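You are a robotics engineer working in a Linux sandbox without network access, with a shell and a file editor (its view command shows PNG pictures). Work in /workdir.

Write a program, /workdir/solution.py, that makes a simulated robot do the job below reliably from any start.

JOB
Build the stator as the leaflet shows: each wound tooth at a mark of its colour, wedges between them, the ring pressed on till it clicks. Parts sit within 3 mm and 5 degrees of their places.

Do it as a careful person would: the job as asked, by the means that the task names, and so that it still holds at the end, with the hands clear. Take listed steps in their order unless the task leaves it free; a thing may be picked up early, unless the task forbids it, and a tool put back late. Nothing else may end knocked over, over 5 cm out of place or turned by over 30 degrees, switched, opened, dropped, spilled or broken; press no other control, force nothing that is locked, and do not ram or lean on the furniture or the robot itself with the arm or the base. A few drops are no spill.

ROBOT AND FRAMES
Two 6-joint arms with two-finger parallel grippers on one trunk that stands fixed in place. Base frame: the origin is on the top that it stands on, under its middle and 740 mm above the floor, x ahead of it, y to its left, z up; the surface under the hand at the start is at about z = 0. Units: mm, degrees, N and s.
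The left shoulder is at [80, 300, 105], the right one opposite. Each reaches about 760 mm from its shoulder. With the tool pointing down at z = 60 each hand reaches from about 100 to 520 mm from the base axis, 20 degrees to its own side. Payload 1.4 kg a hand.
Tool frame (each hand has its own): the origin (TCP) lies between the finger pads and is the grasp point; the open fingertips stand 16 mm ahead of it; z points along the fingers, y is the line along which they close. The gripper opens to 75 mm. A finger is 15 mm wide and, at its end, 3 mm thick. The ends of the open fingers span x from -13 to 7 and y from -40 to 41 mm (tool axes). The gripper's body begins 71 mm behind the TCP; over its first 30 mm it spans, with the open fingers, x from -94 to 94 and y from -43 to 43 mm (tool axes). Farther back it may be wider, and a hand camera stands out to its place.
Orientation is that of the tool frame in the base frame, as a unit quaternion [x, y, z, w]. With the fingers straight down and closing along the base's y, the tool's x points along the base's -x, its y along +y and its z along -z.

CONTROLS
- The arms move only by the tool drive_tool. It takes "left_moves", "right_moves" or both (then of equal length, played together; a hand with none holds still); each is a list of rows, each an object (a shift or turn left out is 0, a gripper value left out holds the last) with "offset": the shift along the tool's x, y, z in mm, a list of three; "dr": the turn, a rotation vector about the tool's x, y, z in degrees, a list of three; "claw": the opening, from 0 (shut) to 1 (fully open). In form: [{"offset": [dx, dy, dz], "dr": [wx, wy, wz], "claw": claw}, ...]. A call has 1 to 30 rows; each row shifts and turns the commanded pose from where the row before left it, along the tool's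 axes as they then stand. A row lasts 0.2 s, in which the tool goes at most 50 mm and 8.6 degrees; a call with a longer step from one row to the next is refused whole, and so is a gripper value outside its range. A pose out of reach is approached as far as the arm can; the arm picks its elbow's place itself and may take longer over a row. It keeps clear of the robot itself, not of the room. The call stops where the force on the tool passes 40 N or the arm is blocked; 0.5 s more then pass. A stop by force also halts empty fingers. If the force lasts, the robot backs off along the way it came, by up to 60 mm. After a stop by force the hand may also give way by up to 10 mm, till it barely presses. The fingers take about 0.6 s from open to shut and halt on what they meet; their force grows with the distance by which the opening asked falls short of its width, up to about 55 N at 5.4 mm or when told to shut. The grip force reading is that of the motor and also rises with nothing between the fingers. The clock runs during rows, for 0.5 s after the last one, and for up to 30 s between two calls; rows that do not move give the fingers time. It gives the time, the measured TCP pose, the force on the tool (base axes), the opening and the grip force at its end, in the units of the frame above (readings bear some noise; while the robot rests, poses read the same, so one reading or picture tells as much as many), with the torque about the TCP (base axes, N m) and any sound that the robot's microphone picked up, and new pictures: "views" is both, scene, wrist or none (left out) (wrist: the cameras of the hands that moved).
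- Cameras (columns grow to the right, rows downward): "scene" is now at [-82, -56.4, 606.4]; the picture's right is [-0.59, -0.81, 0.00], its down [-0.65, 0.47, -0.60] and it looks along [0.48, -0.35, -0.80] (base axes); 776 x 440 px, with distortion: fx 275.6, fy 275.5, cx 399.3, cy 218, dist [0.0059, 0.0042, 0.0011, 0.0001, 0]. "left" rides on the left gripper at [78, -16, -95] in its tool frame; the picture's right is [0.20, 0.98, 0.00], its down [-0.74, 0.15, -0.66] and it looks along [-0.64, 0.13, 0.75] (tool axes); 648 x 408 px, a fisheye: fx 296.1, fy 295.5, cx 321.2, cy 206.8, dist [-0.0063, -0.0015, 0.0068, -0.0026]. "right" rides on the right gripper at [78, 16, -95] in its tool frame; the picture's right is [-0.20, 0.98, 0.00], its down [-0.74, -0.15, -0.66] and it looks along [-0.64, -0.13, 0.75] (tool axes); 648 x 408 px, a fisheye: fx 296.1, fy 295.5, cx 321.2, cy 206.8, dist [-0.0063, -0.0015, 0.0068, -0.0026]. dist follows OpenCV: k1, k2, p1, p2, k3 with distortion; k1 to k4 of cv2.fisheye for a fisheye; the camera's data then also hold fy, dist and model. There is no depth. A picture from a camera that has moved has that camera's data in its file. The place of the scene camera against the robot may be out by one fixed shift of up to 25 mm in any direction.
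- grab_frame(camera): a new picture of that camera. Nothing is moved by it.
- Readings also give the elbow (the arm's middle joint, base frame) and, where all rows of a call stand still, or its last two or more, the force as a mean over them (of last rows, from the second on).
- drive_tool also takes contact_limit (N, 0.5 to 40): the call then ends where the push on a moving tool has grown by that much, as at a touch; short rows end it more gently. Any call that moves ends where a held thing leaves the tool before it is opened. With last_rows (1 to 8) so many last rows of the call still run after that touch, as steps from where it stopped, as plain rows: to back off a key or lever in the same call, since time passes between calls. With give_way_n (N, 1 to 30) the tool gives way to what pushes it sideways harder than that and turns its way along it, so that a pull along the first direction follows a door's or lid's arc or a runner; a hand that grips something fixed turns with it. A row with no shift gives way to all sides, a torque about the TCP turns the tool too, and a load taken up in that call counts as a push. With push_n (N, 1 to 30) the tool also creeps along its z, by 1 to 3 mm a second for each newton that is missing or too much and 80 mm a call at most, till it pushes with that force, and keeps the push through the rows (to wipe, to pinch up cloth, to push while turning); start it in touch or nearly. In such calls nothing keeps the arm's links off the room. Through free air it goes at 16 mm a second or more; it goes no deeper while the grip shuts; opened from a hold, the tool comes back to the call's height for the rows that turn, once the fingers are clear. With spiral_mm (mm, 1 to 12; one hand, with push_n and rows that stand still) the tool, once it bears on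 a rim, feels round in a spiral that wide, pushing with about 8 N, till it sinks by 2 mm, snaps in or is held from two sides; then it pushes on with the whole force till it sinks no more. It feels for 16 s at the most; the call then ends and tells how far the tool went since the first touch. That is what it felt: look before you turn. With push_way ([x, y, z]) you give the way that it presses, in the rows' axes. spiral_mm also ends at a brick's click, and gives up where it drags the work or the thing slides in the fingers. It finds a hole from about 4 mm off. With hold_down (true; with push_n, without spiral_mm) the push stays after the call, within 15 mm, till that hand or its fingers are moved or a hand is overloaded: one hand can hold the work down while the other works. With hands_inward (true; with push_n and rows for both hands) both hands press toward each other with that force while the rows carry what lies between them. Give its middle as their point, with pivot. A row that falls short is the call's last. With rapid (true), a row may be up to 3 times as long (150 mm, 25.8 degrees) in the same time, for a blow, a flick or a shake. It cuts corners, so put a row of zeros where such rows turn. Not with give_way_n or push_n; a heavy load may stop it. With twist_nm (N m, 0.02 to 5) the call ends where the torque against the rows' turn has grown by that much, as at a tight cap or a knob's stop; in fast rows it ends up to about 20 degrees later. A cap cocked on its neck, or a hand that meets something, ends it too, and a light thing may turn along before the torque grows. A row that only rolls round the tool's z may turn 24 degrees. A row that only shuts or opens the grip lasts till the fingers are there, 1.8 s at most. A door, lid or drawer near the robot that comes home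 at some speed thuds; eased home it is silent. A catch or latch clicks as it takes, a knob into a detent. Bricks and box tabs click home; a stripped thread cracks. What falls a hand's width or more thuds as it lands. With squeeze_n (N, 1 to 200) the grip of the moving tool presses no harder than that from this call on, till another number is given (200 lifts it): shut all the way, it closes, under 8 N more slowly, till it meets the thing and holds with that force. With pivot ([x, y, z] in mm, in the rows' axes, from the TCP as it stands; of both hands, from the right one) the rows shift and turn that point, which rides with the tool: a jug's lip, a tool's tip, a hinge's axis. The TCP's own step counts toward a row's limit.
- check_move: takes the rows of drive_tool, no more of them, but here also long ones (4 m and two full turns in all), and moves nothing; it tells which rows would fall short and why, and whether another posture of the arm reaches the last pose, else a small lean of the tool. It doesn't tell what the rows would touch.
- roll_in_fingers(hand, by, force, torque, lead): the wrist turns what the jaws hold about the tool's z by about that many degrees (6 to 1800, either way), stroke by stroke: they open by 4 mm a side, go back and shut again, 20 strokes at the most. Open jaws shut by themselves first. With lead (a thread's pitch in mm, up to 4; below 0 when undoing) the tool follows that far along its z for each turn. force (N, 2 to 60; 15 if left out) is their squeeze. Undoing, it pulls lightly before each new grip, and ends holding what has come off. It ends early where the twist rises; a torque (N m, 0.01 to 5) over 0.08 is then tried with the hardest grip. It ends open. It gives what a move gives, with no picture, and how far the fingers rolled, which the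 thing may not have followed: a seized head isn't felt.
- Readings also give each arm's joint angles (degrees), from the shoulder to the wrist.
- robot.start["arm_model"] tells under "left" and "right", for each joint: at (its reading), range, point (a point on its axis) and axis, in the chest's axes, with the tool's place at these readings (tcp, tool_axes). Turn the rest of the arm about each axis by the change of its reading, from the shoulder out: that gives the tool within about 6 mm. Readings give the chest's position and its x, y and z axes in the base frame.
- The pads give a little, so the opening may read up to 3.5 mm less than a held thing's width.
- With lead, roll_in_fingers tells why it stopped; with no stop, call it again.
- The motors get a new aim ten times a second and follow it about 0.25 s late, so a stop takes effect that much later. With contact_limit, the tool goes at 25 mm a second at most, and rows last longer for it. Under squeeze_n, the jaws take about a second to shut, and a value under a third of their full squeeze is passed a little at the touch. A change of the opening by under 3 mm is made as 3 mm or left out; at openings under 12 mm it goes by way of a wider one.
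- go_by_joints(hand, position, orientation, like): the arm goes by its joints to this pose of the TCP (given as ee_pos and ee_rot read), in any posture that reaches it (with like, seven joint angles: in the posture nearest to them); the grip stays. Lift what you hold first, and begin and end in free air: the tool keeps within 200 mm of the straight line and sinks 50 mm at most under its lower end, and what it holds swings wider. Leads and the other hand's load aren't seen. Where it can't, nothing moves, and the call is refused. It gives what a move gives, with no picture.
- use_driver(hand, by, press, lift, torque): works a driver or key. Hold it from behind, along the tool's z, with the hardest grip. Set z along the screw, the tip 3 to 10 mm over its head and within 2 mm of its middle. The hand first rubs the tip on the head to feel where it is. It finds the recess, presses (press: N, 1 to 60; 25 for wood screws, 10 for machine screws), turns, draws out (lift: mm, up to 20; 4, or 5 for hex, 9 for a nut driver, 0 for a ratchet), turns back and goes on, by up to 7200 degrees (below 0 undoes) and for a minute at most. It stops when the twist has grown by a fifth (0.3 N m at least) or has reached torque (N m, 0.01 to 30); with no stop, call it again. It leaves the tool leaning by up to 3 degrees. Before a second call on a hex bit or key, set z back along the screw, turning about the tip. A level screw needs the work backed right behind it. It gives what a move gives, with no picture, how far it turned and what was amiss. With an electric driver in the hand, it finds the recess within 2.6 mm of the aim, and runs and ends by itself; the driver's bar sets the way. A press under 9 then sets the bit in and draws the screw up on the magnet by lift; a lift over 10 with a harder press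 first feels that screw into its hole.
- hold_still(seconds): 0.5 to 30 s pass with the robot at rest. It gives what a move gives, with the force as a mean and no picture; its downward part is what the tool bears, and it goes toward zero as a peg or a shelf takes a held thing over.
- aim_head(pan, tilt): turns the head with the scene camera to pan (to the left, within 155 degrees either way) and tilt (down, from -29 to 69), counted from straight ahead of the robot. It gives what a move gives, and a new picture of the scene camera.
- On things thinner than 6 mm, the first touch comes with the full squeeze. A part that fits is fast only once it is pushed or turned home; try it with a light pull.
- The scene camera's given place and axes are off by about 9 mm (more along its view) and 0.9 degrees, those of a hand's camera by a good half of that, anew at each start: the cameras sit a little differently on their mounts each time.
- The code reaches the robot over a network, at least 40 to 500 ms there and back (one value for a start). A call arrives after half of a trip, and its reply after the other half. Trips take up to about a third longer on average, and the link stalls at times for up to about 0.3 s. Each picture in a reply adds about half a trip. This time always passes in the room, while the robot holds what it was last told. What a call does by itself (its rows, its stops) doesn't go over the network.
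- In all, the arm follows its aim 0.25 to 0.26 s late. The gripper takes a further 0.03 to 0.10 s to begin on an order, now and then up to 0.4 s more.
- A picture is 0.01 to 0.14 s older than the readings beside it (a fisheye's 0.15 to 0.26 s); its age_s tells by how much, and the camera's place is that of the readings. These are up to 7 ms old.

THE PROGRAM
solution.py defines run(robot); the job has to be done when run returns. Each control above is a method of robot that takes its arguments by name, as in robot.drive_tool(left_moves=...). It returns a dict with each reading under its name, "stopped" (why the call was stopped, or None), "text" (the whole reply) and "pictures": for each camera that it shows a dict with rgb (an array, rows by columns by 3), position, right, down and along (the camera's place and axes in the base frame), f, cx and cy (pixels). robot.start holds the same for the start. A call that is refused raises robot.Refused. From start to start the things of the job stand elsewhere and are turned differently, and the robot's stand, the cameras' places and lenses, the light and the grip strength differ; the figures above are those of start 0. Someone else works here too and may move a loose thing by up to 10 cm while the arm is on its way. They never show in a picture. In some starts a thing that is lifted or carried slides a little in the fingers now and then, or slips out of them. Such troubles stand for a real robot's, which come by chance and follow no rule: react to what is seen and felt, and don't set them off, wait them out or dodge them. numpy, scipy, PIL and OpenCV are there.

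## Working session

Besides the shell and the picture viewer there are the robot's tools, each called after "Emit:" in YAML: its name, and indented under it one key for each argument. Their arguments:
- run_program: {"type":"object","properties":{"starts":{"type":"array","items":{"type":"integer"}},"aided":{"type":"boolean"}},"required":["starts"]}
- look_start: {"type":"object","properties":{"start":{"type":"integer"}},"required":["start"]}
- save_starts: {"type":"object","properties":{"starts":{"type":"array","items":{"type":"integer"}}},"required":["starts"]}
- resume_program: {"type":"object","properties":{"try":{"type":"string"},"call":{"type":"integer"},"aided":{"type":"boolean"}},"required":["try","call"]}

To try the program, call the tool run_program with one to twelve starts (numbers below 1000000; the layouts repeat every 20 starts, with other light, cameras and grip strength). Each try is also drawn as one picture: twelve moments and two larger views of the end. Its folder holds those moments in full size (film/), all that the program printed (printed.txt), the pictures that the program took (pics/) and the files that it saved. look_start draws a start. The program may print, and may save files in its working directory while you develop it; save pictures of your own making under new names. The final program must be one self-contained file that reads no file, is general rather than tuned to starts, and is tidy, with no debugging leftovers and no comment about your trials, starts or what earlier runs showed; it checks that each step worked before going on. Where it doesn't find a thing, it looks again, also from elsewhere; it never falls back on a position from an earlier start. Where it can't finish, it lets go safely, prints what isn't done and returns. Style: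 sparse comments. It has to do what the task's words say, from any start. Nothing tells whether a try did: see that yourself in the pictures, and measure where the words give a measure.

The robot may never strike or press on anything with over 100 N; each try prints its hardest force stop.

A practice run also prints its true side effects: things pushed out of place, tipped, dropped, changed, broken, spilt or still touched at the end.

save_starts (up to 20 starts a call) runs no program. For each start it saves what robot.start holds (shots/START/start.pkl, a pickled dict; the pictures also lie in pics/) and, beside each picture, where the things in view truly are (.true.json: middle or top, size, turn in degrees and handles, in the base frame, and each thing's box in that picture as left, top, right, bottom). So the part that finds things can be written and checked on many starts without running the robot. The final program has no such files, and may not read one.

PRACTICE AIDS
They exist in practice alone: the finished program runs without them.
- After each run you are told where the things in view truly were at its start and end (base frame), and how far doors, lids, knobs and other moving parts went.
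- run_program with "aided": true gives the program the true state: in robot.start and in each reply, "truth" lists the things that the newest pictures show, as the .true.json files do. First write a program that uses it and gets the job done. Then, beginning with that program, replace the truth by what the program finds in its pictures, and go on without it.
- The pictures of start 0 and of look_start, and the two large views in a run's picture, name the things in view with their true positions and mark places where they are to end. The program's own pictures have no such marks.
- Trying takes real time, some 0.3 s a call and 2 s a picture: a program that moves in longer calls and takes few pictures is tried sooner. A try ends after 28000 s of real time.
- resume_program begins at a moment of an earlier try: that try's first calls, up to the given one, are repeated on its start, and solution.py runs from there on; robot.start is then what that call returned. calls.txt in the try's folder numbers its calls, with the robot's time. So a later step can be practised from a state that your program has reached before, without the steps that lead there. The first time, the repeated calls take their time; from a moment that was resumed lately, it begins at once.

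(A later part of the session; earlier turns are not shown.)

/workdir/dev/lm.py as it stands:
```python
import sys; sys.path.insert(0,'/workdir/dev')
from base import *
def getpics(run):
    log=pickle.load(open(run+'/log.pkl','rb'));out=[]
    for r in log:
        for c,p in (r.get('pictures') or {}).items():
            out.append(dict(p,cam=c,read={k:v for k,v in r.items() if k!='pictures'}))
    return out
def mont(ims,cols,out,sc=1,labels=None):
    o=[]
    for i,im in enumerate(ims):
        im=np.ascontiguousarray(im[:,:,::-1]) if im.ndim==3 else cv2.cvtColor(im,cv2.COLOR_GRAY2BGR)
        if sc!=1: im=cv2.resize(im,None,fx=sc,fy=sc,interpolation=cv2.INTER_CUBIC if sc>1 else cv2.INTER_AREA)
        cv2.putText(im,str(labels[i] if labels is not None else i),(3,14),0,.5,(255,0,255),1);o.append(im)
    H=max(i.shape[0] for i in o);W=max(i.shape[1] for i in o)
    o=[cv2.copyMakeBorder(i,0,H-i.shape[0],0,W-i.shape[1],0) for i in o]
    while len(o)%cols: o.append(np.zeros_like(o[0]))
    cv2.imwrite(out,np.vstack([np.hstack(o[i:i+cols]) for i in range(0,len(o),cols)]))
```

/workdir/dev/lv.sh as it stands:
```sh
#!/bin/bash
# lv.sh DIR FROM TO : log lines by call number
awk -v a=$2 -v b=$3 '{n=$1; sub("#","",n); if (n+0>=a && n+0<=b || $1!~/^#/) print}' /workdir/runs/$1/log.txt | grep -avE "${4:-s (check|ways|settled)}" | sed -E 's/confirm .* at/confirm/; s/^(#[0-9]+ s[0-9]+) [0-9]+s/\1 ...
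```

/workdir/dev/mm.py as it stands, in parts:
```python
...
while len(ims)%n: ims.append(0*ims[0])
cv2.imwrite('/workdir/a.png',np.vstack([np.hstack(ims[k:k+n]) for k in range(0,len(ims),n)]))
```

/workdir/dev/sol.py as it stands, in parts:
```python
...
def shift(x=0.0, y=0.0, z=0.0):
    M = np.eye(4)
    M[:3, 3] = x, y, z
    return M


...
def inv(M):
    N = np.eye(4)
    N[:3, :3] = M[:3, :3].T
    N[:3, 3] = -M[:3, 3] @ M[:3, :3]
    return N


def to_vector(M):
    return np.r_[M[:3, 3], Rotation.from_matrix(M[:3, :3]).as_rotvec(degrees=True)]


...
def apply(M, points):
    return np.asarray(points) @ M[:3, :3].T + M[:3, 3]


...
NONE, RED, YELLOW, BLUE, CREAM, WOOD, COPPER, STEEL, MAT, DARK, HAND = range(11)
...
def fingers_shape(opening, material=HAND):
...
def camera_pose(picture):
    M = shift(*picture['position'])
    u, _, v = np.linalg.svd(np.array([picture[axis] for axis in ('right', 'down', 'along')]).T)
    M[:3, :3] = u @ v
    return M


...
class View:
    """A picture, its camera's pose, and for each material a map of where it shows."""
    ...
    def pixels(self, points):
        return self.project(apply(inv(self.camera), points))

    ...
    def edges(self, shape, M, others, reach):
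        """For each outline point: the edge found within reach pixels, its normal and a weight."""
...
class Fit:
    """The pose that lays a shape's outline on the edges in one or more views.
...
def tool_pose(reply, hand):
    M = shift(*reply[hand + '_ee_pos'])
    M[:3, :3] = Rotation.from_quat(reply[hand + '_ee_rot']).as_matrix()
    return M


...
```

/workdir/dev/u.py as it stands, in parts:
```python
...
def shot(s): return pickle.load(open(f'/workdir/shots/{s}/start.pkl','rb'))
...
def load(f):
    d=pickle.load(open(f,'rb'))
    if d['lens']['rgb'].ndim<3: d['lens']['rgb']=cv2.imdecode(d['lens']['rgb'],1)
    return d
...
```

```bash
cd /workdir; cat dev/dbg.py
```

```text
import pickle as _pk, time as _tm, traceback as _tb
np.set_printoptions(precision=1,suppress=True,linewidth=200)
_LOG=[None]
def log(o):
    if _LOG[0] is None: _LOG[0]=open('log.txt','w')
    _LOG[0].write(o+'\n');_LOG[0].flush()
class Tap:
    def __init__(s,robot):
        s._r=robot;s.start=robot.start;s.n=0;s.truth=robot.start.get('truth');s.Refused=robot.Refused;s.t=0
    def __getattr__(s,name):
        f=getattr(s._r,name)
        def g(**k):
            s.n+=1;r=f(**k);s.t=r.get('time_s',s.t)
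            if r.get('pictures') and 'truth' in r: s.truth=r['truth']
            extra=[l for l in r['text'].split('\n') if not l.startswith(('left_','right_','time_s','chest','head pan','left joints','right joints','truth','stops so far')) and l.strip()]
            if extra and name in('drive_tool','hold_still'): log('   #%d %s'%(s.n,' | '.join(extra)[:300]))
            return r
        return g
_K=[0]
def keep(name,view,**data):
    lens={k:v for k,v in view.lens.items()};lens['rgb']=cv2.imencode('.png',lens['rgb'])[1]
    _pk.dump(dict(lens=lens,camera=view.camera,truth=ROB[0].truth,**data),open('v%03d_%s.pkl'%(_K[0],name),'wb'))
def paint(view,bodies,others=(),sc=2):
    im=cv2.resize((255*(view.rgb/255.)**.75).astype(np.uint8),None,fx=sc,fy=sc,interpolation=cv2.INTER_CUBIC)
    for k,(sh,M) in enumerate(bodies):
        P,uv,n,w=view.edges(sh,M,list(others)+[b for j,b in enumerate(bodies) if j!=k],2)
        if not len(P): continue
        u=view.pixels(apply(M,P));e=((u-uv)*n).sum(1)
        for a,ww,ee in zip(u,w,e): cv2.circle(im,tuple(np.round((a+.5)*sc-.5).astype(int)),1,(0,255,255) if ww>.3 and abs(ee)<1 else (255,0,255),-1)
    return im
def snap(name,view,bodies,others=()):
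    _K[0]+=1;cv2.imwrite('s%03d_%s.jpg'%(_K[0],name),paint(view,bodies,others)[:,:,::-1],[1,85])
def near(robot,M,word=''):
    L=[t for t in robot.truth or [] if word in t['name']]
    if not L: return None
    t=min(L,key=lambda t:np.linalg.norm(np.array(t['centre'][:2])-M[:2,3]));return t
def truer(rb,t):
    te=np.array([x['centre'][:2] for x in rb.truth if 'tooth' in x['name'] and abs(x['centre'][2]-42)<2])
    return np.linalg.norm(te.mean(0)-t['centre'][:2])-57.4 if len(te)==9 and 'wedge' in t['name'] else np.nan
ROB=[None];T0=_tm.time()
def f1(v): return '['+' '.join('%.1f'%x for x in np.ravel(v))+']'
def judge(job):
    T=ROB[0].truth or []
    te=[t for t in T if 'tooth' in t['name'] and np.linalg.norm(np.array(t['centre'][:2])-job.housing[:2,3])<80]
    if len(te)<9: return 'teeth in %d'%len(te)
    P=np.array([t['centre'] for t in te]);c=P[:,:2].mean(0);an=np.arctan2(*(P[:,:2]-c).T[::-1]);y0=np.degrees(np.angle(np.exp(9j*an).mean()))/9
    o=''
    for word,off,r0,z0 in(('tooth',0,58.8,42),('wedge',20,57.4,47)):
        E=[]
        for t in T:
            if word not in t['name']: continue
            d=np.array(t['centre'][:2])-c;a=bearing(d);n=round((a-y0-off)/40)*40+y0+off
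            e=apply(turn('z',-n),[*d,t['centre'][2]])-[r0,0,z0];E.append([*e,(t['yaw']-n+180)%360-180,t['tilt'] if np.isscalar(t['tilt']) else 0])
        E=np.array(E);o+=' %s min %s max %s'%(word,f1(E.min(0)),f1(E.max(0)))
    return o
def note(tag,*a):
    rb=ROB[0];o=''
    if rb is None: return
    if tag=='inspect':
        view,part,worth,M=a;o='%.2f'%worth
        if M is not None:
            o+=' %s yaw %.0f tilt %.0f up %s moved %.0f'%(f1(Part(part.kind,M).middle),bearing(M[:,0]),tilt(M),f1(M[2,:2]),np.linalg.norm(Part(part.kind,M).middle-part.middle));t=near(rb,M,part.kind.name.split()[0])
            if t and 30<tilt(M)<150: o+=' TRUE %s %s'%(f1(t['centre']),t['tilt'])
            snap(tag,view,[(part.kind.shape,M)])
        else: snap(tag,view,[])
        if worth<.3 or 30<tilt(part.pose)<150: keep(tag,view,pose=part.pose,kind=part.kind.name,tool=view.camera)
    elif tag=='closer':
        view,part,fit,share=a;o='%.2f %.2f %s'%(share,fit.score,f1(np.r_[fit.pose[:3,3]-part.pose[:3,3],twist(fit.pose,part.pose)]));snap(tag,view,[(part.kind.shape,fit.pose)]);keep(tag,view,pose=part.pose,kind=part.kind.name,housing=part.pose)
    elif tag=='rack':
        view,part,fit,fits,shape,job=a;o='%.2f %s both %s votes %.2f'%(fit.score,f1(to_vector(job.rack)[[0,1,5]]),' '.join('%.2f/%d'%(f.score,f.count) for f in fits),job.votes);snap(tag,view,[(shape,job.rack)])
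    elif tag=='plan':
        part,pick,goal,job=a;o='%s %s %s w%.0f cost %.1f roll %.0f tilt %.0f -> %s'%(part.kind.name,f1(part.middle[:2]),pick.arm.hand,pick.width,pick.cost,pick.arm.solve(pick.tool)[5],tilt(pick.tool@DOWN),'seat %.0f'%bearing(goal.pose[:,0]) if isinstance(goal,Seat) else 'table')
    elif tag=='grip':
        arm,pick=a;o='w %.1f off %s'%(arm.width,f1(to_vector(inv(pick.tool)@arm.pose)[:3]))
    elif tag=='held':
        view,arm,held,job=a;d=to_vector(inv(arm.pose@arm.hold)@held.pose);job._h='%.2f dhold %s'%(held.score,f1(d))
        if held.score<.5 or np.abs(d).max()>6:
            snap(tag,view,[(arm.held.kind.shape,held.pose)]);keep(tag,view,held=held.pose,housing=job.housing,tool=arm.pose,hold=arm.hold,width=arm.width,kind=arm.held.kind.name,filled=[[s.filled for s in st] for st in job.steps]);o=job._h
        else: return
    elif tag=='sight':
        view,arm,housing,job=a;o='%s H %.2f dH %s'%(job._h,housing.score,f1(to_vector(inv(job.housing)@housing.pose)[:3]));snap(tag,view,[(arm.held.kind.shape,arm.pose@arm.hold),(HOUSING,housing.pose)],job.stator(housing.pose))
    elif tag=='down':
        E,=a;arm,seat=E.arm,E.seat;e=inv(E.housing@seat.pose)@arm.pose@arm.hold;d=seat.kind.mouth-apply(seat.pose@e,seat.kind.nose)[2]
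        o='depth %.1f of %.1f nose %s rot %s F %s'%(d,seat.kind.mouth-E.deepest(),f1((apply(e,seat.kind.nose)-seat.kind.nose)[:2]),f1(to_vector(e)[3:]),f1(arm.reply[arm.hand+'_ft_force']))
        if getattr(E,'_o',0)==o: return
        E._o=o
    elif tag=='confirm':
        view,H,fits,b,seat,job=a;o='%.2f %s at %s'%(H.score,' '.join('%.0f'%(100*f.score) for f in fits),f1(to_vector(inv(H.pose@seat.pose)@b.pose)));snap(tag,view,[(seat.kind.shape,b.pose),(HOUSING,H.pose)],job.stator(H.pose,seat));keep(tag,view,housing=H.pose,seat=seat.pose,filled=[[s.filled for s in st] for st in job.steps])
        save(job)
        t=near(rb,job.housing@seat.pose,seat.kind.name.split()[0])
        if t and np.linalg.norm(np.array(t['centre'][:2])-(job.housing@seat.pose)[:2,3])<22: o+=' TRUE r %.1f'%truer(rb,t)+' z %s dyaw %.0f tilt %s'%(t['centre'][2],(t['yaw']-bearing((job.housing@seat.pose)[:,0])+180)%360-180,t['tilt'])
    elif tag=='ring':
        view,H,ring,seat,job=a;o='%.2f %.2f at %s dH %s'%(H.score,ring.score,f1(to_vector(inv(H.pose@seat.pose)@ring.pose)),f1(to_vector(inv(job.housing)@H.pose)[:3]));snap(tag,view,[(RING,ring.pose),(HOUSING,H.pose)],job.stator(H.pose,seat));keep(tag,view,housing=H.pose,ring=ring.pose)
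    elif tag in('survey','search'):
        job,view=a;o=' '.join('%s%s%s'%(p.kind.name[:3],f1(p.middle[:2]),'' if tilt(p.pose)<30 else 'L') for p in job.loose if p.pocket is None)+' rack %s'%(job.rack is not None and f1(job.rack[:2,3]))+(' state '+f1(job.frame.state) if tag=='survey' else '')
        snap(tag,view,job.bodies());keep(tag,view,housing=job.housing,filled=[[s.filled for s in st] for st in job.steps],pockets=job.pockets);save(job)
    elif tag=='trouble':
        t,job=a;o=str(t)+' @'+' '.join(f1(x.pose[:3,3]) for x in job.arms if not x.parked)
        for x in job.arms:
            if not x.parked: v=x.look();snap(tag,v,[]);keep(tag,v,housing=job.housing,tool=x.pose,width=x.width,filled=[[s.filled for s in st] for st in job.steps])
    elif tag=='stiff':
        arms,r=a
        for x in arms:
            J=np.array([to_vector(shift(*-x.pose[:3,3])@x.pose_at(x.q+d/100)@inv(x.pose)@shift(*x.pose[:3,3])) for d in np.eye(6)])*100
            tau=-(np.degrees(J[:,:3])@np.array(r[x.hand+'_ft_force'])/1000+J[:,3:]@np.array(r[x.hand+'_ft_torque']))
            o+='\n      lag %s tau %s'%(f1(x.lag),np.array2string(tau,precision=2))
    elif tag=='end':
        job,=a
        if job.frame: rb.grab_frame(camera='scene');o='filled %s clicked %s t %.0f '%([sum(s.filled for s in st) for st in job.steps],job.clicked,rb.t)+judge(job)
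    else: o=' '.join(f1(x) if isinstance(x,(np.ndarray,list)) and len(x) and not isinstance(x[0],str) else '%.2f'%x if isinstance(x,float) else str(x) for x in a)
    log('#%d s%d %.0fs %s %s'%(rb.n,_K[0],_tm.time()-T0,tag,o))
def save(job):
    K=TEETH+[WEDGES,RINGS]
    _pk.dump(dict(state=job.frame.state,cov=job.frame.covariance,rack=job.rack,free=np.packbits(job.free),mat=np.packbits(job.mat),heading=job.heading,leaflet=job.leaflet,votes=job.votes,pockets=job.pockets,
      loose=[(K.index(p.kind),p.pose,p.pocket) for p in job.loose],filled=[[s.filled for s in st] for st in job.steps],
      arms=[(a.mount,a.aloft,a.parked,a.lag) for a in job.arms]),open('state_%d.pkl'%ROB[0].n,'wb'))
def restore(robot,path):
    K=TEETH+[WEDGES,RINGS];d=_pk.load(open(path,'rb'))
    st=dict(robot.start);pics={}
    for h in('left','right'): pics[h]=robot.grab_frame(camera=h)['pictures'][h]
    st['pictures']=pics;robot.start=st
    job=Job(robot);job.frame=Frame(job.arms,np.eye(4));job.frame.state,job.frame.covariance=d['state'],d['cov']
    for k,(a,v) in enumerate(zip(job.arms,d['arms'])): a.mount,a.aloft,a.parked,a.lag=v;a.aloft=a.aloft is True or a.parked;a.offsets=d['state'][6*k:6*k+6]
    job.votes=d.get('votes',0);job.rack,job.pockets=d['rack'],d['pockets'];job.prepared=True;job.leaflet=job.arms[0].leaflet=job.arms[1].leaflet=d.get('leaflet')
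    job.free=d['free'] if d['free'].ndim==2 else np.unpackbits(d['free'])[:GROUND[...,0].size].reshape(GROUND.shape[:2])>0
    job.mat=np.unpackbits(d['mat'])[:GROUND[...,0].size].reshape(GROUND.shape[:2])>0 if 'mat' in d else job.free;job.heading=d.get('heading',None if job.rack is None else job.rack[:3,0])
    job.loose=[Part(K[k],M,p) for k,M,p in d['loose']]
    for st,f in zip(job.steps,d['filled']):
        for s,x in zip(st,f): s.filled=x
    return job
_run=run
def run(robot):
    ROB[0]=Tap(robot)
    try: _run(ROB[0])
    except Exception: log(_tb.format_exc());print('crash')
```

```bash
cd /workdir; bash dev/lv.sh 049_start140 132 480 | cut -c1-135 | head -120
```

```text
#132 s24 grip w 38.2 off [1.3 3.3 -0.4]
#136 s25 sight 0.77 dhold [-5.4 2.9 1.4 0.9 -1.0 -0.1] H 0.89 dH [6.0 4.2 0.3]
#140 s26 sight 0.70 dhold [-0.0 0.0 0.0 0.0 0.0 0.0] H 0.89 dH [8.1 4.6 0.3]
#143 s26 down depth 12.3 of 16.9 nose [0.0 0.5] rot [-0.1 0.1 0.1] F [-0.1 -0.8 5.7]
#146 s27 confirm [-0.4 0.2 -0.3 0.3 0.1 0.3] TRUE r nan z 42.0 dyaw 2 tilt 0
#146 s27 plan yellow tooth [337.5 134.8] left w38 cost 0.0 roll -52 tilt 1 -> table
#149 s28 inspect 0.60 [350.1 134.6 28.4] yaw -2 tilt 1 up [-0.0 0.0] moved 16
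#149 s28 plan yellow tooth [350.1 134.6] left w38 cost 0.0 roll -53 tilt 1 -> table
#151 s29 inspect 0.59 [350.1 136.9 31.8] yaw -2 tilt 1 up [-0.0 -0.0] moved 4
#151 s29 plan yellow tooth [350.1 136.9] left w38 cost 0.0 roll -54 tilt 1 -> table
#157 s29 grip w 38.2 off [-0.4 0.2 -1.1]
#159 s29 stand [195.0 35.0] 0.00 0.00
#168 s29 plan yellow tooth [195.3 35.5] right w38 cost 2.0 roll -95 tilt 10 -> seat 40
#170 s30 inspect 0.62 [188.1 34.2 37.3] yaw 61 tilt 1 up [0.0 0.0] moved 8
#171 s30 plan yellow tooth [188.1 34.2] right w38 cost 0.0 roll -89 tilt 1 -> seat 40
#173 s31 inspect 0.62 [187.8 34.8 38.4] yaw 61 tilt 1 up [0.0 0.0] moved 1
#174 s31 plan yellow tooth [187.8 34.8] right w38 cost 0.0 roll -90 tilt 1 -> seat 40
#178 s31 grip w 38.4 off [0.2 -13.6 1.8]
#182 s32 sight 0.87 dhold [-5.5 0.1 0.1 0.3 -1.1 -0.1] H 0.92 dH [-1.1 -0.1 -0.9]
#187 s33 sight 0.89 dhold [0.0 0.0 0.1 0.0 0.0 0.1] H 0.92 dH [-1.0 -0.2 -1.0]
#188 s33 down depth 13.1 of 18.8 nose [0.4 -1.6] rot [-0.5 0.2 0.2] F [2.5 0.4 6.6]
#191 s34 confirm [-0.5 0.0 0.1 0.0 -0.5 0.3] TRUE r nan z 42.0 dyaw 2 tilt 0
#191 s34 plan blue tooth [394.0 -20.6] right w38 cost 0.0 roll 48 tilt 1 -> seat -160
#193 s35 inspect 0.56 [397.1 -12.6 33.1] yaw 2 tilt 1 up [-0.0 0.0] moved 10
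#193 s35 plan blue tooth [397.1 -12.6] right w38 cost 0.0 roll 50 tilt 1 -> seat -160
#196 s36 trouble a finger has landed on the blue tooth @[392.2 -16.0 77.1]
#199 s37 survey rin[568.1 -462.6] blu[215.2 -54.7] rack [185.3 -459.0]
#200 s37 plan blue tooth [215.2 -54.7] right w38 cost 0.0 roll 31 tilt 0 -> seat -160
#202 s38 inspect 0.53 [221.0 -48.1 34.1] yaw -3 tilt 1 up [-0.0 0.0] moved 9
#203 s38 plan blue tooth [221.0 -48.1] right w38 cost 0.0 roll 28 tilt 1 -> seat -160
#209 s38 grip w 38.2 off [1.2 0.2 -0.4]
#212 s39 sight 0.82 dhold [5.6 2.3 1.8 0.9 1.8 0.7] H 0.93 dH [-3.7 -3.2 -0.0]
#216 s40 sight 0.77 dhold [0.3 0.1 0.0 0.0 -0.3 -0.2] H 0.92 dH [-3.5 -4.5 -0.6]
#217 s40 down depth 13.1 of 17.0 nose [-1.4 1.1] rot [0.3 -0.0 0.1] F [1.7 -0.2 3.6]
#220 s41 confirm [-0.4 0.1 -0.5 -0.1 0.4 -1.2] TRUE r nan z 42.0 dyaw 1 tilt 0
#220 s41 plan blue tooth [399.5 -17.7] right w38 cost 6.0 roll 56 tilt 31 -> seat -40
#222 s42 inspect 0.53 [399.1 -5.3 35.6] yaw 2 tilt 1 up [-0.0 0.0] moved 13
#222 s42 plan blue tooth [399.1 -5.3] right w38 cost 6.0 roll 54 tilt 30 -> seat -40
#224 s43 inspect 0.55 [399.6 -6.2 35.7] yaw 2 tilt 1 up [-0.0 0.0] moved 1
#224 s43 plan blue tooth [399.6 -6.2] right w38 cost 6.0 roll 54 tilt 31 -> seat -40
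#227 s43 grip w 38.2 off [1.0 2.0 0.1]
#231 s44 held 0.43 dhold [4.5 -2.9 -5.1 -3.8 2.3 1.3]
#231 s45 sight 0.43 dhold [4.5 -2.9 -5.1 -3.8 2.3 1.3] H 0.71 dH [8.4 3.2 2.9]
#235 s46 held 0.67 dhold [1.0 1.9 6.0 1.2 -0.8 -0.5]
#235 s47 sight 0.67 dhold [1.0 1.9 6.0 1.2 -0.8 -0.5] H 0.69 dH [9.5 3.5 2.3]
#237 s47 down depth 11.8 of 15.5 nose [1.2 0.2] rot [0.0 -0.2 -0.1] F [1.8 -0.3 5.0]
#240 s48 confirm [-0.4 -0.1 -0.4 -0.1 0.5 2.4] TRUE r nan z 42.0 dyaw 4 tilt 0
#242 s49 survey rin[570.0 -462.0] rack [188.0 -458.7]
#244 s50 search rin[570.0 -462.0] blu[363.1 87.6] rack [188.0 -458.7]
#244 s50 plan blue tooth [363.1 87.6] right w38 cost 1.8 roll -108 tilt 1 -> seat 80
#246 s51 inspect 0.53 [346.4 75.2 34.6] yaw 28 tilt 1 up [0.0 0.0] moved 21
#246 s51 plan blue tooth [346.4 75.2] right w38 cost 2.3 roll -109 tilt 1 -> seat 80
#248 s52 inspect 0.54 [345.1 75.5 37.8] yaw 28 tilt 1 up [0.0 0.0] moved 3
#248 s52 plan blue tooth [345.1 75.5] right w38 cost 2.2 roll -108 tilt 1 -> seat 80
#252 s52 grip w 38.2 off [-0.1 3.1 1.6]
#256 s53 held 0.69 dhold [-6.1 0.7 -0.5 0.2 0.4 -0.1]
#256 s54 sight 0.69 dhold [-6.1 0.7 -0.5 0.2 0.4 -0.1] H 0.89 dH [1.1 -3.3 -0.7]
#260 s55 sight 0.83 dhold [-0.2 -0.6 0.0 -0.5 0.1 -0.1] H 0.85 dH [0.8 -3.9 -0.3]
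#261 s55 down depth 15.5 of 19.9 nose [-0.3 -1.8] rot [-0.5 0.3 -0.1] F [1.6 0.3 5.6]
#264 s56 confirm [-0.9 -0.1 -0.2 0.1 0.3 0.5] TRUE r nan z 42.0 dyaw 2 tilt 0
#265 s56 plan wedge [215.8 -414.6] right w25 cost 0.0 roll 5 tilt 1 -> seat 140
#267 s57 rack 0.91 [183.3 -466.2 -124.0] both 0.89/596 0.67/425 votes 0.22
#268 s57 plan wedge [212.2 -422.1] right w25 cost 0.0 roll 6 tilt 1 -> seat 140
#272 s57 grip w 24.0 off [-1.2 0.9 0.1]
#275 s58 sight 0.67 dhold [6.0 2.3 -3.2 -1.1 1.7 -0.5] H 0.89 dH [-2.2 2.3 0.4]
#281 s59 sight 0.64 dhold [0.5 0.8 -1.7 -0.7 0.2 0.9] H 0.90 dH [-4.3 1.9 0.9]
#285 s59 down depth 12.1 of 55.8 nose [0.2 1.2] rot [0.1 -0.6 0.4] F [-2.1 -1.5 -0.4]
#286 s59 down depth 20.4 of 55.8 nose [-2.8 2.0] rot [0.5 0.7 -0.3] F [2.3 -1.6 2.1]
#287 s59 down depth 50.9 of 55.8 nose [0.6 2.5] rot [0.6 -0.1 0.3] F [0.5 -2.6 7.8]
#290 s60 confirm [-2.3 0.0 -0.0 0.0 -0.0 -0.7] TRUE r -2.9 z 47.0 dyaw 1 tilt 1
#295 s60 down depth 56.4 of 55.8 nose [-1.2 -0.8] rot [0.1 -0.2 -2.3] F [-0.2 -0.3 0.8]
#295 s60 regrip 26.50 56.36
#302 s60 down depth 55.8 of 55.8 nose [-0.4 0.9] rot [-0.3 0.5 -0.2] F [3.7 4.8 -4.2]
#302 s60 regrip 26.90 55.79
#305 s61 confirm [-3.4 0.3 0.0 -0.0 -0.0 -0.8] TRUE r -2.8 z 47.0 dyaw 0 tilt 0
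#310 s61 down depth 57.4 of 55.8 nose [-1.1 -0.4] rot [0.0 -0.3 -0.7] F [-0.3 -1.1 0.6]
#310 s61 regrip 26.50 57.44
#317 s61 down depth 57.0 of 55.8 nose [-0.2 -0.1] rot [0.0 0.4 0.1] F [-0.4 1.1 -11.2]
#317 s61 regrip 26.40 57.00
#320 s62 confirm [-3.5 0.3 0.0 -0.0 -0.0 -1.2] TRUE r -2.8 z 47.0 dyaw 0 tilt 0
#324 s62 down depth 57.8 of 55.8 nose [-1.4 -1.8] rot [-0.4 -0.6 -1.0] F [-2.0 -0.9 0.6]
#324 s62 regrip 26.70 57.81
#331 s62 down depth 57.1 of 55.8 nose [-0.7 0.6] rot [-0.1 0.8 -0.1] F [4.1 2.4 -2.9]
#331 s62 regrip 26.50 57.11
#334 s63 confirm [-3.3 0.4 0.0 -0.0 -0.0 -1.0] TRUE r -3.8 z 47.0 dyaw 1 tilt 0
#338 s63 down depth 56.5 of 55.8 nose [-1.7 2.1] rot [0.2 -0.4 -1.4] F [-1.6 -0.1 1.0]
#338 s63 regrip 25.80 56.45
#345 s63 down depth 55.6 of 55.8 nose [-1.6 -0.3] rot [-0.5 0.5 -0.5] F [1.5 -0.1 -3.0]
#345 s63 regrip 25.70 55.56
#348 s63 plan wedge [245.5 -444.8] right w25 cost 0.0 roll 5 tilt 1 -> seat 180
#350 s64 rack 0.95 [181.5 -468.6 -123.9] both 0.89/464 0.51/300 votes 0.60
#351 s64 plan wedge [244.0 -447.8] right w25 cost 0.0 roll 6 tilt 1 -> seat 180
#355 s64 grip w 23.5 off [0.8 2.1 2.5]
#358 s65 held 0.39 dhold [3.4 -6.8 -1.5 -10.2 4.3 4.4]
#358 s66 sight 0.39 dhold [3.4 -6.8 -1.5 -10.2 4.3 4.4] H 0.91 dH [-3.1 -1.4 -0.6]
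#361 s67 held 0.70 dhold [6.6 12.5 -1.7 6.9 -3.7 -4.2]
#361 s68 sight 0.70 dhold [6.6 12.5 -1.7 6.9 -3.7 -4.2] H 0.84 dH [-3.4 -4.6 1.2]
#364 s68 down depth 10.3 of 56.9 nose [-1.1 -1.7] rot [-0.3 0.0 -0.2] F [-2.8 0.1 -0.9]
#365 s68 down depth 11.1 of 56.9 nose [0.1 -0.1] rot [0.7 0.6 0.0] F [0.6 0.4 7.8]
#367 s69 sight 0.80 dhold [0.0 -0.5 0.4 -0.1 -0.1 0.4] H 0.85 dH [-3.1 -2.1 -0.3]
#370 s70 sight 0.77 dhold [-0.2 -0.2 0.7 0.5 -0.1 -0.4] H 0.88 dH [-3.7 -3.5 0.4]
#373 s70 down depth 9.3 of 56.0 nose [1.0 -1.7] rot [-0.3 -0.6 -0.0] F [-2.7 -0.4 -2.0]
#374 s70 down depth 9.5 of 56.0 nose [1.8 -0.3] rot [1.2 0.6 0.0] F [0.6 -0.2 9.9]
#376 s71 sight 0.79 dhold [-0.1 -0.2 0.1 -0.0 0.1 -0.1] H 0.85 dH [-1.4 -0.8 0.4]
#379 s72 sight 0.79 dhold [0.1 0.1 -0.1 0.0 -0.1 0.1] H 0.88 dH [-3.3 -2.8 0.1]
#382 s72 down depth 8.7 of 55.9 nose [3.8 -0.0] rot [0.1 -1.0 -0.1] F [-2.9 -0.7 -1.6]
#383 s72 down depth 9.2 of 55.9 nose [2.3 1.3] rot [1.5 0.4 -0.1] F [0.4 -1.3 10.6]
#385 s73 sight 0.71 dhold [-0.1 -0.2 0.4 0.1 0.0 -0.0] H 0.84 dH [-1.9 -0.8 -0.3]
#389 s74 sight 0.79 dhold [0.0 0.1 -0.2 0.1 0.0 0.0] H 0.87 dH [-2.8 -3.1 0.5]
#392 s74 down depth 9.3 of 55.8 nose [2.1 -2.1] rot [-0.2 -0.5 0.3] F [-3.5 -0.7 -0.4]
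#393 s74 down depth 9.7 of 55.8 nose [1.3 -1.7] rot [0.3 0.1 -0.1] F [0.4 -0.7 13.6]
#395 s75 sight 0.78 dhold [-0.6 -1.2 2.0 0.1 -0.0 -0.6] H 0.81 dH [-2.0 -1.1 -0.2]
#398 s76 sight 0.82 dhold [0.2 0.8 -1.2 0.2 0.1 0.3] H 0.87 dH [-4.2 -3.8 0.1]
#401 s76 down depth 8.3 of 55.1 nose [3.5 0.3] rot [0.0 -0.6 0.2] F [-2.4 0.6 0.4]
#402 s76 down depth 8.8 of 55.1 nose [1.7 0.5] rot [1.4 0.2 0.1] F [1.3 -1.3 12.6]
#404 s77 sight 0.77 dhold [0.2 0.2 -0.5 -0.3 0.0 0.1] H 0.82 dH [-2.2 -0.5 0.3]
#407 s78 sight 0.76 dhold [0.2 0.3 -0.4 -0.2 0.0 0.4] H 0.87 dH [-4.2 -3.7 0.1]
#410 s78 down depth 8.7 of 55.9 nose [4.0 0.2] rot [0.1 -0.9 -0.0] F [-2.5 -1.2 0.5]
#411 s78 down depth 9.4 of 55.9 nose [0.9 0.1] rot [1.3 0.0 -0.1] F [0.8 -1.0 10.6]
#413 s79 trouble the wedge does not go in @[319.7 -297.8 164.3]
```

```bash
cd /workdir; ls runs/049_start140/pics | head -24; ls runs/049_start140/pics | wc -l; cat runs/049_start140/pics/$(ls runs/049_start140/pics | grep json | sed -n 8p) | head -c 900; head -14 runs/049_start140/calls.txt | cut -c1-150; cat dev/u.py | head -40
```

```text
000_left.json
000_left.png
000_right.json
000_right.png
000_scene.json
000_scene.png
002_left.json
002_left.png
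004_left.json
004_left.png
006_left.json
006_left.png
010_right.json
010_right.png
012_right.json
012_right.png
014_right.json
014_right.png
017_scene.json
017_scene.png
019_right.json
019_right.png
022_right.json
022_right.png
748
{"position": [319.0, -279.5, 220.0], "right": [0.2048, 0.9788, 0.0037], "down": [0.7488, -0.1591, 0.6434], "along": [0.6303, -0.1289, -0.7655], "f": 296.1, "cx": 321.2, "cy": 206.8, "fy": 295.5, "dist": [-0.0063, -0.0015, 0.0068, -0.0026], "model": "fisheye", "age_s": 0.187}1 1.2 s drive_tool
2 1.3 s grab_frame
3 2.4 s drive_tool
4 2.5 s grab_frame
5 3.6 s drive_tool
6 3.7 s grab_frame
7 6.8 s drive_tool
8 8.0 s drive_tool
9 8.2 s grab_frame
10 9.3 s drive_tool
11 9.4 s grab_frame
12 10.5 s drive_tool
13 10.6 s grab_frame
14 13.4 s drive_tool
import sys,glob,pickle,json,time,os
sys.path.insert(0,'/workdir/dev')
import sol
sol.note=lambda *a:None
from sol import *
from lm import mont
np.set_printoptions(precision=2,suppress=True,linewidth=200)
def shot(s): return pickle.load(open(f'/workdir/shots/{s}/start.pkl','rb'))
def last(k=1): return sorted(glob.glob('/workdir/runs/*'))[-k]
def load(f):
    d=pickle.load(open(f,'rb'))
    if d['lens']['rgb'].ndim<3: d['lens']['rgb']=cv2.imdecode(d['lens']['rgb'],1)
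    return d
def crop(v,P,r=60,out=600,g=.7):
    u=v.pixels(P);A=np.float32([[2*r/out,0,u[0]-r],[0,2*r/out,u[1]-r]])
    im=cv2.warpAffine(v.rgb,A,(out,out),flags=cv2.INTER_CUBIC+cv2.WARP_INVERSE_MAP)
    return (255*np.clip(im/255,0,1)**g).astype(np.uint8),lambda Q:(v.pixels(Q)-u+r)*out/2/r
```

```bash
cd /workdir; export OMP_NUM_THREADS=1; cat > dev/mount.py <<'EOF'
from u import *
from PIL import Image
def pic(d,n,h):
    p=json.load(open(f'{d}/pics/{n}_{h}.json'));p['rgb']=np.array(Image.open(f'{d}/pics/{n}_{h}.png').convert('RGB'));return p
def nominal(h):
    s=1 if h=='left' else -1
    M=shift(78,-16*s,-95);u,_,v=np.linalg.svd(np.array([[.2*s,.98,0],[-.74,.15*s,-.66],[-.64,.13*s,.75]]).T);M[:3,:3]=u@v;return M
S0=shot(0)
NOM={h:inv(tool_pose(S0,h))@camera_pose(S0['pictures'][h]) for h in('left','right')}
def sights(d,h):
    ns=sorted(os.path.basename(f)[:3] for f in glob.glob(f'{d}/pics/0[01]?_{h}.json'))[1:4]
    return [(View(pic(d,n,h),np.eye(4)),fingers_shape(w,DARK)) for n,w in zip(ns,(15,41,75))]
if __name__=='__main__':
  for d in sorted(glob.glob('/workdir/runs/04[1239]_start*')):
    o=os.path.basename(d)
    for h in('left','right'):
        try: S=sights(d,h)
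        except Exception as e: o+=' err';continue
        if len(S)<3: continue
        fit=Fit(S,inv(NOM[h]),(5,5,5,.4,.4,.4),reaches=(16,12,8,5,3,2))
        o+='  %.2f %s'%(fit.score,np.array2string(to_vector(NOM[h]@fit.pose),precision=1))
    print(o)
EOF
cd dev; python mount.py
```

```text
041_start81  0.50 [  9.3 -11.8  -9.2  -0.   -0.3  -0.1]  0.49 [-0.4  5.9  0.4  0.2  0.2 -0. ]
041_start82  0.48 [-8.3  0.4  6.3  0.4 -0.3 -0.8]  0.48 [ 5.2  1.3 -2.9  0.2  0.4  0.2]
041_start83  0.46 [ 8.   1.8 -8.1  0.1  0.4  0.1]  0.39 [ 1.6  7.  -0.8  0.7 -0.4 -0.4]
041_start85  0.44 [-5.7  5.2  7.5 -0.3  0.3 -0. ]  0.41 [ 0.9 -2.2 -3.7  0.2 -0.3  0.5]
041_start87  0.49 [-3.9  2.9 -1.9 -0.2 -0.1 -0.2]  0.50 [ 2.9  0.9 -5.5  0.2  0.  -0.1]
041_start89  0.48 [-0.2 -3.5 -1.9  0.3  0.3  0. ]  0.47 [ 1.7 -0.8  6.7  0.5 -0.  -0.1]
041_start93  0.53 [ 4.1  3.2  2.7 -0.1 -0.1 -0.6]  0.48 [ 6.5  3.3 -2.8 -0.3 -0.2 -0.3]
041_start94  0.42 [ 7.9 -0.   1.2  0.1  0.5  0.3]  0.38 [ 3.3  1.8  7.1 -0.2  0.3  0.2]
042_start82  0.48 [-8.3  0.4  6.3  0.4 -0.3 -0.8]  0.48 [ 5.2  1.3 -2.9  0.2  0.4  0.2]
042_start86  0.58 [ 3.6 -3.  -6.3  0.2  0.7 -0.4]  0.47 [ 8.6  6.  -8.  -0.4  0.2 -0.1]
042_start88  0.50 [-2.1 -0.   4.6 -0.1  0.3  0. ]  0.17 [ 3.6  2.6 -5.9 -0.6 -0.5 -1.6]
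042_start92  0.55 [ 4.1  1.  -1.2 -0.1  0.1  0.6]  0.47 [ 7.3 -0.   1.5  0.7  0.1 -0.3]
042_start94  0.43 [ 7.9 -0.   1.2  0.1  0.5  0.3]  0.38 [ 3.3  1.7  7.2 -0.1  0.3  0.2]
042_start95  0.54 [ 5.   2.5 -8.4 -0.3 -0.4  0.4]  0.17 [ 3.9 -2.7 -8.1 -0.4 -0.1 -1.5]
042_start96  0.55 [ 2.4 -6.2  7.5  0.4  0.3 -0.2]  0.46 [-1.6  0.5  6.1 -0.1  0.1 -0.3]
042_start97  0.52 [ 0.8  3.3  0.3 -0.1  0.1  0.2]  0.48 [ 2.4  0.9  2.5  0.3 -0.  -0. ]
042_start98  0.52 [-3.8  6.  -4.4 -0.3 -0.1 -0.2]  0.43 [ 3.8 -3.1 -6.7  0.5 -0.1  0.6]
042_start99  0.51 [-4.3  1.5  3.7 -0.5  0.2  0.2]  0.44 [-2.4 -0.9 -1.1 -0.1 -0.2  0.4]
043_start101  0.47 [1.9 0.2 1.7 0.3 0.4 0.2]  0.47 [ 1.9  1.6 -2.9 -0.1  0.1 -0.4]
043_start104  0.54 [ 7.  -0.5  2.  -0.2  0.1 -0. ]  0.48 [10.6  3.9 -5.6  0.5  0.4 -0. ]
043_start105  0.40 [ 6.2 -0.6 -4.7 -0.1  0.1  0.2]  0.37 [ 9.9 -0.6 -8.4  0.3  0.1  0.1]
043_start106  0.56 [-0.7 -6.1  9.   0.2  0.3  0.2]  0.41 [ 5.  -1.7 -1.1 -0.1 -0.1 -0.1]
043_start113  0.52 [ 0.8  3.8  1.5 -0.3  0.1 -0.3]  0.41 [ 0.1  2.6  5.   0.4 -0.2 -0.4]
043_start114  0.41 [  8.7   3.9 -15.4   0.1   0.1  -0.3]  0.46 [-3.   4.9 -2.3  0.5  0.2 -0.2]
043_start115  0.50 [-2.9 -0.5  1.  -0.   0.   0.2]  0.47 [7.6 0.8 3.1 0.7 0.  0.3]
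043_start117  0.56 [ 1.1 -2.5 -3.9 -0.6  0.   0.4]  0.47 [ 8.2 -2.8 -4.5  0.1 -0.2  0.1]
043_start118  0.52 [-1.3 -0.7 -4.4 -0.4  0.1 -0.1]  0.41 [-0.   3.7  0.5 -0.5 -0.1 -0.3]
043_start119  0.45 [ 6.1 -2.4 -5.1  0.6 -0.   0.4]  0.47 [  3.3  -0.6 -11.8   0.2  -0.3   0.3]
049_start140  0.47 [ 4.3 -0.9 -1.9 -0.1  0.1  0.1]  0.19 [ 9.3 -1.9 -8.3 -0.6  0.  -0.7]
049_start141  0.44 [-2.5 -0.4  4.2 -0.   0.4 -0.1]  0.51 [  1.3   0.1 -14.2  -0.1  -0.1   0.6]
049_start142  0.48 [ 0.2  2.7  4.2  0.  -0.2 -0.4]  0.44 [ 14.3  -3.4 -10.2   0.3   0.8   0.4]
049_start143  0.55 [ 1.9 -1.2 -3.9  0.  -0.3  0. ]  0.18 [ 3.5 -1.2 -9.6  0.1  0.2 -1.6]
049_start145  0.49 [ 1.4 -4.1  3.6 -0.2 -0.2  0.2]  0.37 [ 6.8  3.4 -6.8  0.4  0.   0.1]
049_start147  0.53 [ 1.4  1.2  0.5 -0.   0.2  0.3]  0.50 [ 6.4 -3.6 -8.4  0.6  0.1  0. ]
049_start149  0.48 [ 4.1 -0.9 -2.6 -0.   0.1 -0.5]  0.46 [ 9.3  0.2  2.3  0.4  0.2 -0.5]
049_start150  0.53 [-0.2 -2.5 -0.7  0.1  0.3  0.2]  0.38 [-4.2  5.2 -1.8  0.1 -0.2  0.1]
049_start151  0.54 [ 9.3  1.3 -9.1 -0.2 -0.2  0.2]  0.47 [ 5.2  5.7 -4.2 -0.1  0.  -0.2]
049_start154  0.46 [ 2.3  0.5  0.4 -0.3  0.4 -0.1]  0.47 [-0.5 -2.6  6.5 -0.2  0.7  0.2]
049_start158  0.49 [ 3.9 -1.7  1.9 -0.5  0.1 -0.1]  0.46 [  2.3  -3.9 -10.4   0.1  -0.3   0.1]
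049_start159  0.57 [-1.4 -4.4 -1.8 -0.1  0.5  0.1]  0.47 [-7.3 -0.2 -2.3  0.4 -0.2  0.2]
```

```bash
cd /workdir/dev; export OMP_NUM_THREADS=1; cat > t.py <<'EOF'
from mount import *
ims=[]
for d in ('049_start140','049_start143','042_start88'):
    S=sights('/workdir/runs/'+d,'right')
    fit=Fit(S,inv(NOM['right']),(5,5,5,.4,.4,.4),reaches=(16,12,8,5,3,2))
    row=[]
    for v,sh in S:
        im=(255*(v.rgb/255)**.7).astype(np.uint8)
        for M,c in((inv(NOM['right']),(255,255,0)),(fit.pose,(255,0,255))):
            P,uv,n,w=v.edges(sh,M,[],2)
            for a in v.pixels(apply(M,P)): cv2.circle(im,tuple(np.round(a).astype(int)),1,c,-1)
        row.append(im[120:,80:600])
    ims.append(np.hstack(row))
cv2.imwrite('/workdir/a.png',np.vstack(ims)[:,:,::-1])
EOF
python t.py
```

```text
(no output)
```

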